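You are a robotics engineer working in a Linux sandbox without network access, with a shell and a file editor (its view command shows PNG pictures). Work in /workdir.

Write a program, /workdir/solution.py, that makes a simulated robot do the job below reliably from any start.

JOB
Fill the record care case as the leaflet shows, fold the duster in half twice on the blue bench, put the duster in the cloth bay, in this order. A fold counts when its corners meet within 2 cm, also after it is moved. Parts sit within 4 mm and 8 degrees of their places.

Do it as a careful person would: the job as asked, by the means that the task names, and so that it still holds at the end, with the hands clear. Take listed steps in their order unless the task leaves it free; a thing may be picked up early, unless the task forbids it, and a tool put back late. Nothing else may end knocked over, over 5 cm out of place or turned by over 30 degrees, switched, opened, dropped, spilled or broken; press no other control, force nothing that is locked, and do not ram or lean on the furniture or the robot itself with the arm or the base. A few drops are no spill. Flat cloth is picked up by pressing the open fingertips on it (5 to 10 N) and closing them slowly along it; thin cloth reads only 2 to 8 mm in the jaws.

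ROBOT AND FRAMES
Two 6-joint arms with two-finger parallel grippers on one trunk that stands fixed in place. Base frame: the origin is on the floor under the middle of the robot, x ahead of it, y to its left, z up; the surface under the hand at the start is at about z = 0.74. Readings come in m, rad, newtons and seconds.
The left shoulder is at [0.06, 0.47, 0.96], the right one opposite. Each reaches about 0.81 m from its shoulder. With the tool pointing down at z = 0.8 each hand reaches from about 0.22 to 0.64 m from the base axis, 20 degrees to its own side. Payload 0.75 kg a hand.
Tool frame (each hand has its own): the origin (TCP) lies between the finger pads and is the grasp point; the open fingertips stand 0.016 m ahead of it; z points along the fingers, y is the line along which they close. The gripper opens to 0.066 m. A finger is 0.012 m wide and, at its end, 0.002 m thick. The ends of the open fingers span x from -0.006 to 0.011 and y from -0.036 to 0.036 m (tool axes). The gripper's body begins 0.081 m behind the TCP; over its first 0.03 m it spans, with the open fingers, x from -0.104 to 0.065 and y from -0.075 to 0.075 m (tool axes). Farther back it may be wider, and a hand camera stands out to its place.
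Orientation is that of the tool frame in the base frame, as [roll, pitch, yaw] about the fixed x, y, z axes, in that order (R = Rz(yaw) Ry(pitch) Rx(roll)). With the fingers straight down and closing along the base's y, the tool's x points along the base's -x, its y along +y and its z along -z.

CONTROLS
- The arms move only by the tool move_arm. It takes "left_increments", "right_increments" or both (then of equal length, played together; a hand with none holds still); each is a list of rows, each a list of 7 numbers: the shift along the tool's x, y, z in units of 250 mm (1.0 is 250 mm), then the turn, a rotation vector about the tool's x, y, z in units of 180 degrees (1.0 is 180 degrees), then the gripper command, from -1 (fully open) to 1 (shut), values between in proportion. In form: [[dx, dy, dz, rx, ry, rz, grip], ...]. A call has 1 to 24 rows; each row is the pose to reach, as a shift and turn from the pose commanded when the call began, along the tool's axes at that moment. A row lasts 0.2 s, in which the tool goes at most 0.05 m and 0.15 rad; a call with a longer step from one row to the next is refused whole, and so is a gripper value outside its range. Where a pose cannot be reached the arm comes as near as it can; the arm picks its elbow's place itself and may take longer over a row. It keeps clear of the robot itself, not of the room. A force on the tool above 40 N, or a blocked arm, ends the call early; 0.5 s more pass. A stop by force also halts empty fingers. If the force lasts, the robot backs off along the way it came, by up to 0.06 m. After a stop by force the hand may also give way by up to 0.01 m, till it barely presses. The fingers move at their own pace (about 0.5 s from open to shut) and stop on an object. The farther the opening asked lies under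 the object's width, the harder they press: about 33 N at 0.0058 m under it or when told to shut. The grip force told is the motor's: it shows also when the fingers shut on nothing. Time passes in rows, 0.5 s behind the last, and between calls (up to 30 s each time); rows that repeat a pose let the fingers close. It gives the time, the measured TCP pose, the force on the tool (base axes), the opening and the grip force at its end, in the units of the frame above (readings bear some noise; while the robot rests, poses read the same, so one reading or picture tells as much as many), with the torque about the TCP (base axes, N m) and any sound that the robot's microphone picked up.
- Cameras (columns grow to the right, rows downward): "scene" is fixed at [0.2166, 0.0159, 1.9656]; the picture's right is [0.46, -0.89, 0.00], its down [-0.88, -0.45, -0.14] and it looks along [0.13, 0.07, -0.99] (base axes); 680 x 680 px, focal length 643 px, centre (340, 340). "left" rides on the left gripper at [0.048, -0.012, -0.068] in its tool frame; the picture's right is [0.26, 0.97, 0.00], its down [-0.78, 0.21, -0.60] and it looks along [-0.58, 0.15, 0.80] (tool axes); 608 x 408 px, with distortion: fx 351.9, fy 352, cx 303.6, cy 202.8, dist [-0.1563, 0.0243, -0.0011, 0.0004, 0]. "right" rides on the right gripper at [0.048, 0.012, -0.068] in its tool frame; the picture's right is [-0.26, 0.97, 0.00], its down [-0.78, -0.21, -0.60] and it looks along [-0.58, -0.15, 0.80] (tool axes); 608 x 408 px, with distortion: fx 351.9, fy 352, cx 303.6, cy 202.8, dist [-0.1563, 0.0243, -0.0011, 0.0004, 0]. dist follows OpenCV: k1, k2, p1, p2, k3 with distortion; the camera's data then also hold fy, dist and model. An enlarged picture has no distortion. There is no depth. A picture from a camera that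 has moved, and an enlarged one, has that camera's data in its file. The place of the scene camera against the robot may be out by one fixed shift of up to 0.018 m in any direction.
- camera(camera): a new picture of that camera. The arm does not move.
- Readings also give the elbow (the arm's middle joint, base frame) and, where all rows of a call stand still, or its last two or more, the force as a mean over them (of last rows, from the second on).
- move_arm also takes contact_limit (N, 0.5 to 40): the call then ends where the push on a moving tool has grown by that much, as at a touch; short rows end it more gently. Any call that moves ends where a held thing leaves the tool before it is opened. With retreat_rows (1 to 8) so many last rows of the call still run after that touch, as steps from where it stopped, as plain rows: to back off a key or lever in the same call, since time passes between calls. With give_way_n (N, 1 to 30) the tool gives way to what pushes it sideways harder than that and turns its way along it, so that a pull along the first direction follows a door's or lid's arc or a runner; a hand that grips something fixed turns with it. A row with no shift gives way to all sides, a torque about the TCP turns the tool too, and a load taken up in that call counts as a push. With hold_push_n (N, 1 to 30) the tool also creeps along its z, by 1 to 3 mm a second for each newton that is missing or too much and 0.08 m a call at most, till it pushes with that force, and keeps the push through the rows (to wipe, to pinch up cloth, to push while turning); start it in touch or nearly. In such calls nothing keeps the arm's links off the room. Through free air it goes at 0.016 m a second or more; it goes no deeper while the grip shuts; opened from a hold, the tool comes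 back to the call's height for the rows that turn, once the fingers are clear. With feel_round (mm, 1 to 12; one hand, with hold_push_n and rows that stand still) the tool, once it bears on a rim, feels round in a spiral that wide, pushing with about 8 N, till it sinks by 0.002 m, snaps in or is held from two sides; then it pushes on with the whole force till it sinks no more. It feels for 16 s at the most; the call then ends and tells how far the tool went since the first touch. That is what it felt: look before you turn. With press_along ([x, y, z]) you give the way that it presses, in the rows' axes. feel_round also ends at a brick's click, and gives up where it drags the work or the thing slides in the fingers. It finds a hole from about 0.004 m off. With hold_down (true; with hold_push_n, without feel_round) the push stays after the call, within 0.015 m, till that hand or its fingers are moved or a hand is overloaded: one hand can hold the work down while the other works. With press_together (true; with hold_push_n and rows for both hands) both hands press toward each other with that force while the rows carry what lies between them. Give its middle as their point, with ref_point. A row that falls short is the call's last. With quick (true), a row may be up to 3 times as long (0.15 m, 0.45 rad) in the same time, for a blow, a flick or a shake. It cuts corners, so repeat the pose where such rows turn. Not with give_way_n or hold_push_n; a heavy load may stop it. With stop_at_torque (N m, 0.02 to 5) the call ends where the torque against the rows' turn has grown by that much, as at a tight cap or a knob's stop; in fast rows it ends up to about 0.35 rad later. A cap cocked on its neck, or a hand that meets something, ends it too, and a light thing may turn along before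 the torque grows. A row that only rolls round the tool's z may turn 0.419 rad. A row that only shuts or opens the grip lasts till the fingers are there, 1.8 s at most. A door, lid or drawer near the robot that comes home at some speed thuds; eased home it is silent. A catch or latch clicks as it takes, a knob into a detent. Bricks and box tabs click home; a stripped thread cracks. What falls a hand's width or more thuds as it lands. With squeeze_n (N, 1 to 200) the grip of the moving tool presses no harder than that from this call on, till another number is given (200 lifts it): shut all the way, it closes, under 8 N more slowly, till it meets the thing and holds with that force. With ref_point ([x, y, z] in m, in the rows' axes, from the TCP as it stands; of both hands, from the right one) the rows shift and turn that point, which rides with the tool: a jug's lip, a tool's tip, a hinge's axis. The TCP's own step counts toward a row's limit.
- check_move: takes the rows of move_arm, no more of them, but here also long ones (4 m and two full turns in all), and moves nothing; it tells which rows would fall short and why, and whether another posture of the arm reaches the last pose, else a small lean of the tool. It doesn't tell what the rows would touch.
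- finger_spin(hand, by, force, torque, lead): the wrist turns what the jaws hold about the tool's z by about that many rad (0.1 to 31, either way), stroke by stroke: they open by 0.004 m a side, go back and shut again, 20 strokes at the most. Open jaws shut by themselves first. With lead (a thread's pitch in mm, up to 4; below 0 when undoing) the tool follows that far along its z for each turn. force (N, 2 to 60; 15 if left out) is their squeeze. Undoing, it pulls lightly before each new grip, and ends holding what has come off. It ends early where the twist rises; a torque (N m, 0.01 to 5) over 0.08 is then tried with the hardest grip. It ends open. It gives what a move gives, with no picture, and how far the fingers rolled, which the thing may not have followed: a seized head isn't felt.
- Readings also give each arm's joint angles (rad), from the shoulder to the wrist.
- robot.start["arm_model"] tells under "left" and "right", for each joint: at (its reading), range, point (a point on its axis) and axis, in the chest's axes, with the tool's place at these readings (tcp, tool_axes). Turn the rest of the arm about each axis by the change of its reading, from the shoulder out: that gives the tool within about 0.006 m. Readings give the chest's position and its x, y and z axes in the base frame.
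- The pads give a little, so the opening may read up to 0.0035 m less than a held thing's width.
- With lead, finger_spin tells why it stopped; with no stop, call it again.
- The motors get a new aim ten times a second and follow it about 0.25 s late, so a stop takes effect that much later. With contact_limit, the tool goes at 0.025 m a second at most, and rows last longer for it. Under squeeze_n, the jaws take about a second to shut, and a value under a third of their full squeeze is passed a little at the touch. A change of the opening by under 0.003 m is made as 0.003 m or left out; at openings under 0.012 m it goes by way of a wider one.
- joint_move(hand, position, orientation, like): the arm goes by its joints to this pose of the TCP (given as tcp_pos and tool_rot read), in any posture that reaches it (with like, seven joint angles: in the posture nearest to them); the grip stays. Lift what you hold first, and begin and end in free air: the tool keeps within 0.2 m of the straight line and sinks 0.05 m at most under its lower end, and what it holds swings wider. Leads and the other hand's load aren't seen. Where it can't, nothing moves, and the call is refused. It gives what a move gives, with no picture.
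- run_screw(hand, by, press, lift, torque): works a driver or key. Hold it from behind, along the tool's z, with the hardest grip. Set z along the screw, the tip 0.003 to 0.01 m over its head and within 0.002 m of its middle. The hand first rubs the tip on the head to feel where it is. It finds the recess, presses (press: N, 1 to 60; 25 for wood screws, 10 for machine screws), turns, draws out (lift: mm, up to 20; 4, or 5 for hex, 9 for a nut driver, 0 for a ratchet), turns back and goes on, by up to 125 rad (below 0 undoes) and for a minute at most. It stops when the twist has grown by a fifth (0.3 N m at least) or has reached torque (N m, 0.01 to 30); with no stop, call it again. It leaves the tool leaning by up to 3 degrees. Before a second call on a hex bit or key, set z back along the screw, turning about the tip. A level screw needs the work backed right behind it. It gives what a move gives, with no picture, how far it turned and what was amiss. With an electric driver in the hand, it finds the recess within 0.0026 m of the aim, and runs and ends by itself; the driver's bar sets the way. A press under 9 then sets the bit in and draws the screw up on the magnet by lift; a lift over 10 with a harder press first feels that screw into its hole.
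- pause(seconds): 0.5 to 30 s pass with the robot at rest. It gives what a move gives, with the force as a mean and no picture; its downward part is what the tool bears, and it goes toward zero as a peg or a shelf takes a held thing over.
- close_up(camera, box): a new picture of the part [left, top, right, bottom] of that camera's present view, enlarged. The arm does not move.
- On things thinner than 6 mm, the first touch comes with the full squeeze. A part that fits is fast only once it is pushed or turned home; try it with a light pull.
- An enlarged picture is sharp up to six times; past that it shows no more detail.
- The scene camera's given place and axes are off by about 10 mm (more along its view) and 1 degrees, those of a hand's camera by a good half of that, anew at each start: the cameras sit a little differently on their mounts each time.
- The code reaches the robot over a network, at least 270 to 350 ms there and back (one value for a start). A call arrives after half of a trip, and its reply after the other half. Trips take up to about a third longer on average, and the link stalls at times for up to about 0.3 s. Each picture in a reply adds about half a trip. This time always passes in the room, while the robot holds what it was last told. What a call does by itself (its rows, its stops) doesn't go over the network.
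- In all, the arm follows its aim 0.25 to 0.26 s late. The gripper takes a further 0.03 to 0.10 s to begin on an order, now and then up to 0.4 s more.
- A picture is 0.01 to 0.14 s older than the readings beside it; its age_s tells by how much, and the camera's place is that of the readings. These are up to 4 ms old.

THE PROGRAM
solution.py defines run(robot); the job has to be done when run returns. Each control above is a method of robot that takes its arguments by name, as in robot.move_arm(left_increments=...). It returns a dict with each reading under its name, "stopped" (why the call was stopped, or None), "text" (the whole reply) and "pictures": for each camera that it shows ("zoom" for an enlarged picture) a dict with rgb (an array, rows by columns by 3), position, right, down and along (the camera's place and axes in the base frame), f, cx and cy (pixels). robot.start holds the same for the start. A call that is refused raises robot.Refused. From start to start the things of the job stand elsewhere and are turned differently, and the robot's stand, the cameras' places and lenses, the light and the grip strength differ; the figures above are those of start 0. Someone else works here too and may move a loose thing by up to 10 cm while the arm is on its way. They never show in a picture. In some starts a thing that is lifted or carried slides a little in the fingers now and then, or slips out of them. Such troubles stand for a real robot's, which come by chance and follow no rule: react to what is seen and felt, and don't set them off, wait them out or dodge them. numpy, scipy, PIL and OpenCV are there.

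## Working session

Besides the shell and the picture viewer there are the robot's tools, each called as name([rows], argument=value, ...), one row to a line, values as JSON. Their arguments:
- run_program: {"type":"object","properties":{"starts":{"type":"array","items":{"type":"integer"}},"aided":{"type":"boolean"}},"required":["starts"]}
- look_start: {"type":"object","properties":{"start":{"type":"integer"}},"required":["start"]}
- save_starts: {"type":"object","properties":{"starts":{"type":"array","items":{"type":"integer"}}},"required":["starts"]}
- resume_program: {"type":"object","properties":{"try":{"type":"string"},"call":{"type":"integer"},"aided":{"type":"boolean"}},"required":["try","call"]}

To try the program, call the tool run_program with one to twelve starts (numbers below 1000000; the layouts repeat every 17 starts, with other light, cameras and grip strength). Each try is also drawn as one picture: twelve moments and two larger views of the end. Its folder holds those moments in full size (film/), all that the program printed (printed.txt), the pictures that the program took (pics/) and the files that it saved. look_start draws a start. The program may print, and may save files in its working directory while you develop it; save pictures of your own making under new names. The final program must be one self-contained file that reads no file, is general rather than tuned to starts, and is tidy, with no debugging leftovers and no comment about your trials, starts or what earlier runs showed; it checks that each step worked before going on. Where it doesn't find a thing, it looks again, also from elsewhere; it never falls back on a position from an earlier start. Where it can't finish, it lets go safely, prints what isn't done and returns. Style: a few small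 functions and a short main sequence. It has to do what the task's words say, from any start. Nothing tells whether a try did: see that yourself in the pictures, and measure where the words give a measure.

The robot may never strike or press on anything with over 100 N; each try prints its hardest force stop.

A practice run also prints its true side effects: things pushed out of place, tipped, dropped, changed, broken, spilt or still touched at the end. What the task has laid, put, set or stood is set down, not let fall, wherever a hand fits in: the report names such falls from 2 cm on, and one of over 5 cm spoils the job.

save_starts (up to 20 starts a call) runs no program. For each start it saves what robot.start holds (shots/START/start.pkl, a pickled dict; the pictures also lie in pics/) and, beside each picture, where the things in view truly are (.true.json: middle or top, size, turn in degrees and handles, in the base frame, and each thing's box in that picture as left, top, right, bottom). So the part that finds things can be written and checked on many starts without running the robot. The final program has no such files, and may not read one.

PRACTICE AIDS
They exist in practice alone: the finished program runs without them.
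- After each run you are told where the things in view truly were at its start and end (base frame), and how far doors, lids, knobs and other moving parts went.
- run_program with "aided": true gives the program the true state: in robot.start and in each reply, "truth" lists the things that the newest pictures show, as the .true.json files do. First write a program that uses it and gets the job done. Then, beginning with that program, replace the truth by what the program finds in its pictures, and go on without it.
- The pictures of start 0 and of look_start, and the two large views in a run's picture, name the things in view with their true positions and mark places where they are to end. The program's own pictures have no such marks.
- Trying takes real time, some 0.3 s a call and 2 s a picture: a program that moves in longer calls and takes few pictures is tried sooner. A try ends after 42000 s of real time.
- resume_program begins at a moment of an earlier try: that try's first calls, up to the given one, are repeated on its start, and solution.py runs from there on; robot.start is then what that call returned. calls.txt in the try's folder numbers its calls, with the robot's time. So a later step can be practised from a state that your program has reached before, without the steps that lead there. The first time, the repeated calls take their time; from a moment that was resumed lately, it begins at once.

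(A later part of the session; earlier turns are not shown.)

```bash
cd /workdir && ls && wc -l src/*.py
```

```text
__pycache__
bak
build.sh
cache
cl.sh
co.py
cor.py
core.py
cs.sh
dev.py
e41.py
e44.py
e58.py
e60.py
e61.py
e62.py
e63.py
e64.py
e65.py
ed.py
endp.py
f3.py
fin.py
fl.sh
idx.py
mont.py
ms.sh
nt.sh
old
ov.py
pe.sh
pics
pk.py
rc.sh
runs
sc.sh
shots
show.py
sm.sh
solution.py
src
start0
t10.py
t40.py
t41.py
t42.py
t43.py
t44.py
t45.py
t46.py
t47.py
t48.py
t49.py
t50.py
t51.py
tools.py
tr.py
trc.py
tv.py
v
  117 src/10_geometry.py
  168 src/20_vision.py
  189 src/25_parts.py
  263 src/30_arm.py
  169 src/35_scene.py
  172 src/40_plan.py
  253 src/50_pack.py
  369 src/60_cloth.py
   45 src/70_main.py
 1745 total
```

```bash
cd /workdir && cat src/60_cloth.py
```

```text
# ---------------------------------------------------------------- seeing the duster

SIDE = 0.2995
HALF = SIDE / 2 + 0.02  # the most that a folded side may measure
Patch = namedtuple("Patch", "area border")  # points all over the duster, and along its edge where that is not hidden


def yellow_patch(view, middle, half, faint=0.5):
    """The duster as the view shows it within half of a point, with what its sheen makes faint; None if it does not."""
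    cell = half / 280
    ticks = np.arange(-half, half, cell)
    points = lift(grid(middle[0] + ticks, middle[1] + ticks), middle[2]).reshape(len(ticks), len(ticks), 3)
    pixels = view.project(points)
    yellow, known = -view.tints(pixels)[..., 1], view.shows(pixels)
    _, labels = cv2.connectedComponents(cv2.morphologyEx(((yellow > faint) & known).astype(np.uint8), cv2.MORPH_OPEN, np.ones((3, 3))))
    area = ((np.bincount(labels.ravel(), (yellow > 0.8).ravel()) * cell ** 2 > 0.002)[labels] & (labels > 0)).astype(np.uint8)
    if not area.any():
        return None
    cv2.drawContours(area, cv2.findContours(area, cv2.RETR_EXTERNAL, cv2.CHAIN_APPROX_NONE)[0], -1, 1, -1)
    edge = cv2.morphologyEx(area, cv2.MORPH_GRADIENT, cv2.getStructuringElement(cv2.MORPH_CROSS, (3, 3)))
    return Patch(points[area > 0], points[edge & cv2.erode(known.astype(np.uint8), np.ones((7, 7)), borderValue=0) > 0])


def beside_case(scene, view):
    """The view with the case and its parts blanked out."""
    view = without(view, scene.places)
    hide(view, apply(scene.case, grid((-1, 1), (-1, 1), (0, 1)) * (*CASE, RIM)))
    return view


def four_corners(patch):
    """Corners of the straight sides that fit a patch, leftward round from the near right; None if a side is hidden."""
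    corners = cv2.boxPoints(cv2.minAreaRect(patch.area[:, :2].astype(np.float32))).astype(float)
    around = corners - corners.mean(0)
    corners, points = corners[np.argsort(np.arctan2(around[:, 1], around[:, 0]))], patch.border[:, :2]
    for width in (0.025, 0.012, 0.006):
        lines = []
        for start, end in zip(corners, np.roll(corners, -1, 0)):
            along, length = unit(end - start), np.linalg.norm(end - start)
            s, d = ((points - start) @ [[along[0], -along[1]], [along[1], along[0]]]).T
            side = (np.abs(d) < width) & (s > width) & (s < length - width)
            if side.sum() < 40 or np.ptp(s[side]) < 0.4 * length:
                return None
            dx, dy, x, y = cv2.fitLine(points[side].astype(np.float32) * 1000, cv2.DIST_HUBER, 0, 0.01, 0.001).ravel()
            lines.append(np.cross((x / 1000, y / 1000, 1), (dx, dy, 0)))
        crossings = np.cross(np.roll(lines, 1, 0), lines)
        corners = crossings[:, :2] / crossings[:, 2:]
    return lift(corners, BENCH)


def overview(scene):
    """A new picture of the fixed camera."""
    view = View(scene.robot.camera(camera="scene")["pictures"]["scene"])
    view.T = scene.whole.T
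    return view


def find_duster(scene, view):
    return yellow_patch(beside_case(scene, view), scene.case[:3, 3] + (0.1, 0.3, 0), 0.55)


def see_duster(scene, arm):
    """Its corners as this hand's camera sees them, looking from other sides where that is needed."""
    scene.latest = overview(scene)
    patch = find_duster(scene, scene.latest)
    for attempt, turn in enumerate(TURNS):
        area = patch.area if patch else apply(scene.case, lift(grid((-0.1, 0.2), (0.2, 0.6)), 0))
        middle, size = (area.min(0) + area.max(0)) / 2, np.ptp(area, axis=0).max()
        if view := look_at(scene, arm, middle, 0.25 + 0.75 * size + 0.05 * min(attempt, 2), turn):
            patch = yellow_patch(beside_case(scene, view), middle, 0.6 * size + 0.08)
            if patch and (corners := four_corners(patch)) is not None:
                park(scene, arm)
                return corners
    raise Unfinished("the duster's outline was not found")


def duster_moved(scene):
    """Whether the fixed camera now shows it where the bench was bare, or bare bench where it was."""
    views = scene.latest, overview(scene)
    patches = [find_duster(scene, view) for view in views]
    return any(patch and shows_bench(view, patch.area[None, ::3]).mean() > 0.02 for patch, view in zip(patches, views[::-1]))


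def spans(corners):
    """Its two lengths away from the robot and its two lengths across."""
    return np.linalg.norm(corners[[[1, 2], [3, 2]]] - corners[[[0, 3], [0, 1]]], axis=-1)


def edge_touch(corners, side, inset):
    """The touch inside the middle of a side, heading inward; the sides are right, far, left and near."""
    start, end = corners[side], corners[(side + 1) % 4]
    inward = np.cross((0, 0, 1), unit(end - start))
    return np.r_[(start + end) / 2 + inset * inward, bearing(inward), 0, 0]


# ---------------------------------------------------------------- handling cloth
# A touch is where the fingertips are, their heading, and how they lean ahead and to the left (as tangents).

def touch_at(frame, x, y, z, yaw, ahead=0, left=0):
    return np.r_[apply(frame, (x, y, z)), heading(frame) + yaw, ahead, left]


def touching(touch):
    """The tool pose for a touch."""
    ahead, left = flat(0, 0, 0, touch[3])[:3, :2].T
    z = unit(touch[4] * ahead + touch[5] * left - (0, 0, 1))
    y, T = unit(left - z * (left @ z)), np.eye(4)
    T[:3, :3] = np.c_[np.cross(y, z), y, z]
    return raised(pose(touch[:3]) @ T, 0.0085 * abs(T[2, 0])) @ pose(-PAD)


def present_touch(arm, near):
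    """The touch of a hand as it stands, with its heading counted near to this angle."""
    T = arm.T
    yaw = bearing(T[:3, 1] - T[:3, 2] * T[2, 1] / T[2, 2]) - QUARTER_TURN
    lean = apply(flat(0, 0, 0, -yaw), T[:3, 2] / -T[2, 2])[:2]
    return np.r_[apply(raised(T, -0.0085 * abs(T[2, 0])), PAD), near + (yaw - near + np.pi) % (2 * np.pi) - np.pi, lean]


def reaching(arm, touch, level):
    """That pose, leaning farther where the arm's reach needs it; level turns the hand so that it need not roll."""
    out = unit(apply(flat(0, 0, 0, -touch[3]), touch[:3] - arm.foot[:3, 3])[:2])
    against = min(out @ unit(touch[4:]), 0) * min(np.linalg.norm(touch[4:]) / 0.3, 1)
    more = (np.arctan(out[1] / out[0]), np.sign(out[0]), 0) if level else (0, *unit(out - against * unit(touch[4:])))
    for lean in np.tan(np.arange(0, 1.25, 0.01)):
        T = touching(touch + lean * np.r_[0, 0, 0, more])
        if arm.joints(T)[2] > 0.7 and arm.joints(T)[1] < 1.15:
            return T
    raise Unfinished("the duster is out of the %s hand's reach" % arm.side)


def joint_paths(routes, step, level=False):
    """Each arm's way along its route of touches, all in step."""
    legs = [np.linalg.norm(np.diff(route, axis=0) * np.repeat([1, 0.15], 3), axis=1) for route in routes.values()]
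    marks = np.r_[0, np.cumsum(np.max(legs, axis=0))]
    ticks = np.linspace(0, marks[-1], int(marks[-1] / step) + 2)[1:]
    between = {arm: np.transpose([np.interp(ticks, marks, column) for column in np.transpose(route)]) for arm, route in routes.items()}
    return {arm: [arm.joints(reaching(arm, touch, level)) for touch in touches] for arm, touches in between.items()}


def pushing(aim, push):
    """The joint aim with as much on top as makes the soft joints press straight down by push newtons."""
    levers = [forward(aim)[2, 3] - forward(aim + step)[2, 3] for step in 1e-4 * np.eye(6)]
    return aim + push * GIVE * levers / 1e-4


def press(scene, touches, opening, pushes):
    """Press the open fingertips on the cloth; gives the joint aims that keep them so."""
    poses, aims = {arm: reaching(arm, touch, True) for arm, touch in touches.items()}, {}
    if any(hand_room(scene, T, opening, None) < 0.001 for T in poses.values()):
        raise Unfinished("there is no room for the hand at the duster")
    for (arm, T), push in zip(poses.items(), pushes):
        arm.grip = opening
        travel(scene, arm, raised(T, 0.04))
        down = arm.leads([arm.joints(raised(T, height)) for height in np.linspace(0.036, 0, 13)], False)
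        aims[arm] = down + [pushing(down[-1], push * share) for share in (0.5, 1, 1, 1)]
    if duster_moved(scene):
        raise Retry("the duster is not where it was")
    play(aims)
    return {arm: rows[-1] for arm, rows in aims.items()}


def set_jaws(aims, opening):
    """Take the jaws to this opening at these aims. Cloth that shifts in them can end a call early."""
    for arm in aims:
        arm.grip = opening
    for _ in range(2):
        with suppress(Retry):
            return play({arm: [aim] for arm, aim in aims.items()})


def holds_cloth(arm):
    return arm.grip == 0 and arm.opening > 0.0008


def carry(routes, step=0.015):
    """Take the pinched cloth from where the hands are along their routes."""
    paths = joint_paths({arm: [present_touch(arm, route[0][3]), *route] for arm, route in routes.items()}, step)
    for _ in range(4):
        try:
            play({arm: arm.leads(path, True) for arm, path in paths.items()})
            paths = None
        except Retry:
            done = sum(np.linalg.norm(np.array(path) - arm.q, axis=1) for arm, path in paths.items()).argmin()
            paths = {arm: path[done:] for arm, path in paths.items()}
        if not all(map(holds_cloth, routes)):
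            raise Retry("the duster is not in the jaws")
        if not paths:
            return
    raise Retry("an arm is held up")


def pinch(scene, touches, opening, pushes, creep=0):
    """Press on the cloth, shut the jaws slowly along it while the touches creep by so much, and lift the tips clear."""
    aims = press(scene, touches, opening, pushes)
    ways = {arm: arm.joints(reaching(arm, touch + creep, True)) - arm.joints(reaching(arm, touch, True)) for arm, touch in touches.items()}
    for share in [*np.linspace(0.1, 1, 10), 1]:
        set_jaws({arm: aim + share * ways[arm] for arm, aim in aims.items()}, opening * (1 - share))
    carry({arm: [present_touch(arm, touch[3]) + (0, 0, 0.01, 0, 0, 0)] for arm, touch in touches.items()}, 0.004)


def release(scene, arms):
    """Open the jaws slowly where they are, and take the hands away."""
    aims = {arm: backward(inv(arm.shoulder) @ arm.aim) for arm in arms if arm.grip == 0}
    for opening in (0.008, 0.014, 0.02):
        set_jaws(aims, opening)
    for arm in arms:
        persist(arm.follow, arm.line(arm.T, raised(arm.T, 0.04), 0.006))
    for arm in arms:
        park(scene, arm)


def slide(scene, arm, start, goal):
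    """Pull the cloth over the bench under the open fingertips."""
    press(scene, {arm: start}, OPEN, [5])
    path = [arm.q] + joint_paths({arm: [start, goal]}, 0.008, True)[arm]
    ways = np.clip(np.diff(path, axis=0) / 0.0012, -1, 1)
    ways[:, 1] = 1
    aims = [pushing(arm.lead(q, way), 5) for q, way in zip(path[1:], ways)]
    play({arm: aims + aims[-1:]})
    release(scene, [arm])


# ---------------------------------------------------------------- folding the duster
# Both hands pinch the ends of the fold line and lift it, so that the halves hang side by side. They are laid down
# trailing, as a layer that is pushed keeps a wave; the second time they are drawn up over the bench's edge.
# The routes are the right hand's touches: in the folding frame for the folds, in the case's frame into the bay.

SPREAD = np.array([0.17, 0.19])  # the middle of the duster before it is folded
Fold = namedtuple("Fold", "insets nearer leans opening pushes route")
FIRST_FOLD = Fold(insets=(0.01, 0.012), nearer=(0.001, 0.001), leans=(0.45, 0), opening=0.04, pushes=(14, 14), route=[
    (0.14, 0.065, 0.16, 1.27, 0.5, 0), (0.108, 0.095, 0.16, 0.97, 0.5, 0), (0.073, 0.145, 0.16, 0.67, 0.5, 0),
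    (0.03, 0.216, 0.147, 0.3, 0.4, 0.1), (0.032, 0.178, 0.125, 0.23, 0.3, 0.1), (0.035, 0.135, 0.095, 0.15, 0.2, 0.1),
    (0.037, 0.098, 0.06, 0.09, 0.1, 0.1), (0.04, 0.069, 0.025, 0.05, 0.1, 0.1), (0.04, 0.049, 0.004, 0.02, 0.1, 0.1)])
SECOND_FOLD = Fold(insets=(0.0145, 0.011), nearer=(0.002, 0.0015), leans=(0.5, -0.25), opening=0.045, pushes=(25, 27), route=[
    (-0.03, 0.061, 0.15, QUARTER_TURN, 0.5, 0.2), (-0.03, 0.061, 0.04, QUARTER_TURN, 0.5, 0.4),
    (0.02, 0.061, 0.012, QUARTER_TURN, 0.5, 0.3), (0.15, 0.061, 0.005, QUARTER_TURN, 0.5, 0.3)])
INTO_BAY = [
    (0.04, 0.222, 0.052, 0.68, 0.3, 0.3), (0.066, 0.172, 0.052, 0.3, 0.3, 0.3), (0.05, 0.13, 0.042, -0.08, 0.3, 0.2),
    (0, 0.086, 0.024, -0.45, 0.3, 0.2), (-0.056, 0.026, 0.014, -0.62, 0.3, 0.2)]


def folding_frame(scene, left, right):
    """A frame on the bench's near edge, between the arms and clear of the case's left wall."""
    leftmost = apply(scene.case, lift(outline(CASE, 0, 0.01)[0], 0))[:, 1].max()
    return flat(scene.edge, max(leftmost, (left.foot + right.foot)[1, 3] / 2 + 0.02), BENCH)


def next_pull(frame, corners):
    """The pull by one side that the open duster needs to lie flat and square where both hands reach it, if any."""
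    slack, off = SIDE - spans(corners).min(1), SPREAD - apply(inv(frame), corners.mean(0))[:2]
    askew = abs(edge_touch(corners, 0, 0)[3] - QUARTER_TURN)
    if slack.max() < 0.011 and np.abs(off).max() < 0.015 and askew < 0.08:
        return None
    axis = slack.argmax() if slack.max() > 0.011 else np.abs(off).argmax()
    outward = np.eye(2)[axis] * np.sign(off[axis])
    start = edge_touch(corners, int(np.round(bearing(outward) / QUARTER_TURN) + 1) % 4, 0.04)
    goal = touch_at(frame, *SPREAD + (SIDE / 2 - 0.04) * outward, 0, bearing(-outward))
    goal[:2] += outward * max(slack[axis] + 0.005 - (goal - start)[:2] @ outward, 0)
    for touch in (start, goal):
        touch[3] = (touch[3] + 0.75 * np.pi) % np.pi - 0.75 * np.pi
    return start, goal


def fold(scene, left, right, corners, way):
    """Fold the duster along the line from the middle of its right side to the middle of its left side."""
    for inset in way.insets[0] + np.arange(0, 0.013, 0.002):
        touch = edge_touch(corners, 0, inset) + (-way.nearer[0], 0, 0, 0, way.leans[0], 0)
        if hand_room(scene, reaching(right, touch, True), way.opening, None) > 0.001:
            break
    touches = {right: touch, left: np.r_[edge_touch(corners, 2, way.insets[1])[:3] - (way.nearer[1], 0, 0), touch[3], way.leans[1], 0]}
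    pinch(scene, touches, way.opening, way.pushes)
    lifted = {arm: present_touch(arm, QUARTER_TURN) + (0, 0, 0.15, 0, 0, 0) for arm in touches}
    carry({arm: [touch] for arm, touch in lifted.items()})
    for arm, touch in lifted.items():
        arm.trim = arm.trim + arm.joints(reaching(arm, touch, False)) - arm.q
    width = np.linalg.norm((lifted[left] - lifted[right])[:2]) + 0.004
    route = [touch_at(folding_frame(scene, left, right), *touch) for touch in way.route]
    carry({right: route, left: [touch + (width * np.cos(touch[3]), width * np.sin(touch[3]), 0, 0, way.leans[1] - touch[4], 0) for touch in route]})
    release(scene, [left, right])


def fold_twice(scene, arms):
    """Look at the duster and take the next step with it, till it lies folded in four."""
    left, right = arms
    for _ in range(16):
        corners = see_duster(scene, left)
        lengths = spans(corners).max(1)
        folded = lengths < 0.7 * SIDE
        if (lengths[folded] > HALF).any():
            raise Unfinished("the duster's corners do not meet")
        if folded.all():
            return
        try:
            if folded.any():
                fold(scene, left, right, corners, SECOND_FOLD)
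            elif pull := next_pull(folding_frame(scene, left, right), corners):
                slide(scene, left, *pull)
            else:
                fold(scene, left, right, corners, FIRST_FOLD)
        except Retry:
            release(scene, arms)
    raise Unfinished("the duster could not be folded")


# ---------------------------------------------------------------- putting the duster in its bay

def corner_tip(scene, arm, guess, inward):
    """Where a corner's tip is, from two close views, as it may stand up."""
    crossings, points = [], []
    for turn in (-0.6, 0.4):
        view = look_at(scene, arm, guess + 0.01 * inward, 0.18, turn)
        patch = view and yellow_patch(beside_case(scene, view), guess + 0.03 * inward, 0.07)
        if patch is None:
            raise Retry("the duster's corner is not where it was")
        depths = patch.area @ inward
        points.append(patch.area[depths < depths.min() + 0.001].mean(0))
        ray = unit(points[-1] - view.T[:3, 3])
        crossings.append(np.eye(3) - np.outer(ray, ray))
    return np.r_[np.linalg.solve(sum(crossings), sum(map(np.dot, crossings, points)))[:2], BENCH]


def draw_in(scene, arm, bite):
    """Take the closed corner, where all layers join, and draw the duster in a curve over the wall into the bay.

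    One finger holds the layers down; the other, a little lower, sweeps the tip up against it.
    A small bite takes all layers, where a large one would take only the upper two.
    """
    corners = see_duster(scene, arm)
    inward = unit(corners[3] - corners[1])
    ahead, tip = np.cross(inward, (0, 0, 1)), corner_tip(scene, arm, corners[1], inward)
    opening = bite + 0.005
    touch = np.r_[tip + (bite - opening / 2) * inward + 0.007 * ahead, bearing(ahead), 0.2, 0.05]
    pinch(scene, {arm: touch}, opening, [20], np.r_[(opening / 2 + 0.002) * inward, 0, 0, 0.07])
    carry({arm: [touch_at(scene.case, *touch) for touch in INTO_BAY]}, 0.01)


def in_bay(scene, arm):
    """Whether the hand's camera shows the duster inside the bay, no larger than a neat quarter."""
    middle = apply(scene.case, (*BAY[0], FLOOR + 0.004))
    view = look_at(scene, arm, middle + (0, 0.03, 0), 0.42, 0)
    patch = view and yellow_patch(without(view, scene.places), middle, 0.2, faint=0.65)
    park(scene, arm)
    if patch is None:
        return False
    size = cv2.minAreaRect(patch.area[:, :2].astype(np.float32))[1]
    return within(BAY, apply(inv(scene.case), patch.area)).min() > -0.012 and max(size) < HALF


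def stow(scene, arms):
    """Lay the folded duster in the bay, and see that all is in its place."""
    right = arms[1]
    for bite in (0.02, 0.023, 0.026, 0.03):
        survey(scene, arms)
        try:
            draw_in(scene, right, bite)
            break
        except Retry:
            continue
        finally:
            release(scene, [right])
    survey(scene, arms)
    if not in_bay(scene, right):
        raise Unfinished("the duster does not lie folded in its bay")
    for part in PARTS:
        if not scene.seated(part):
            raise Unfinished("the %s has left its pocket" % part.name)
```

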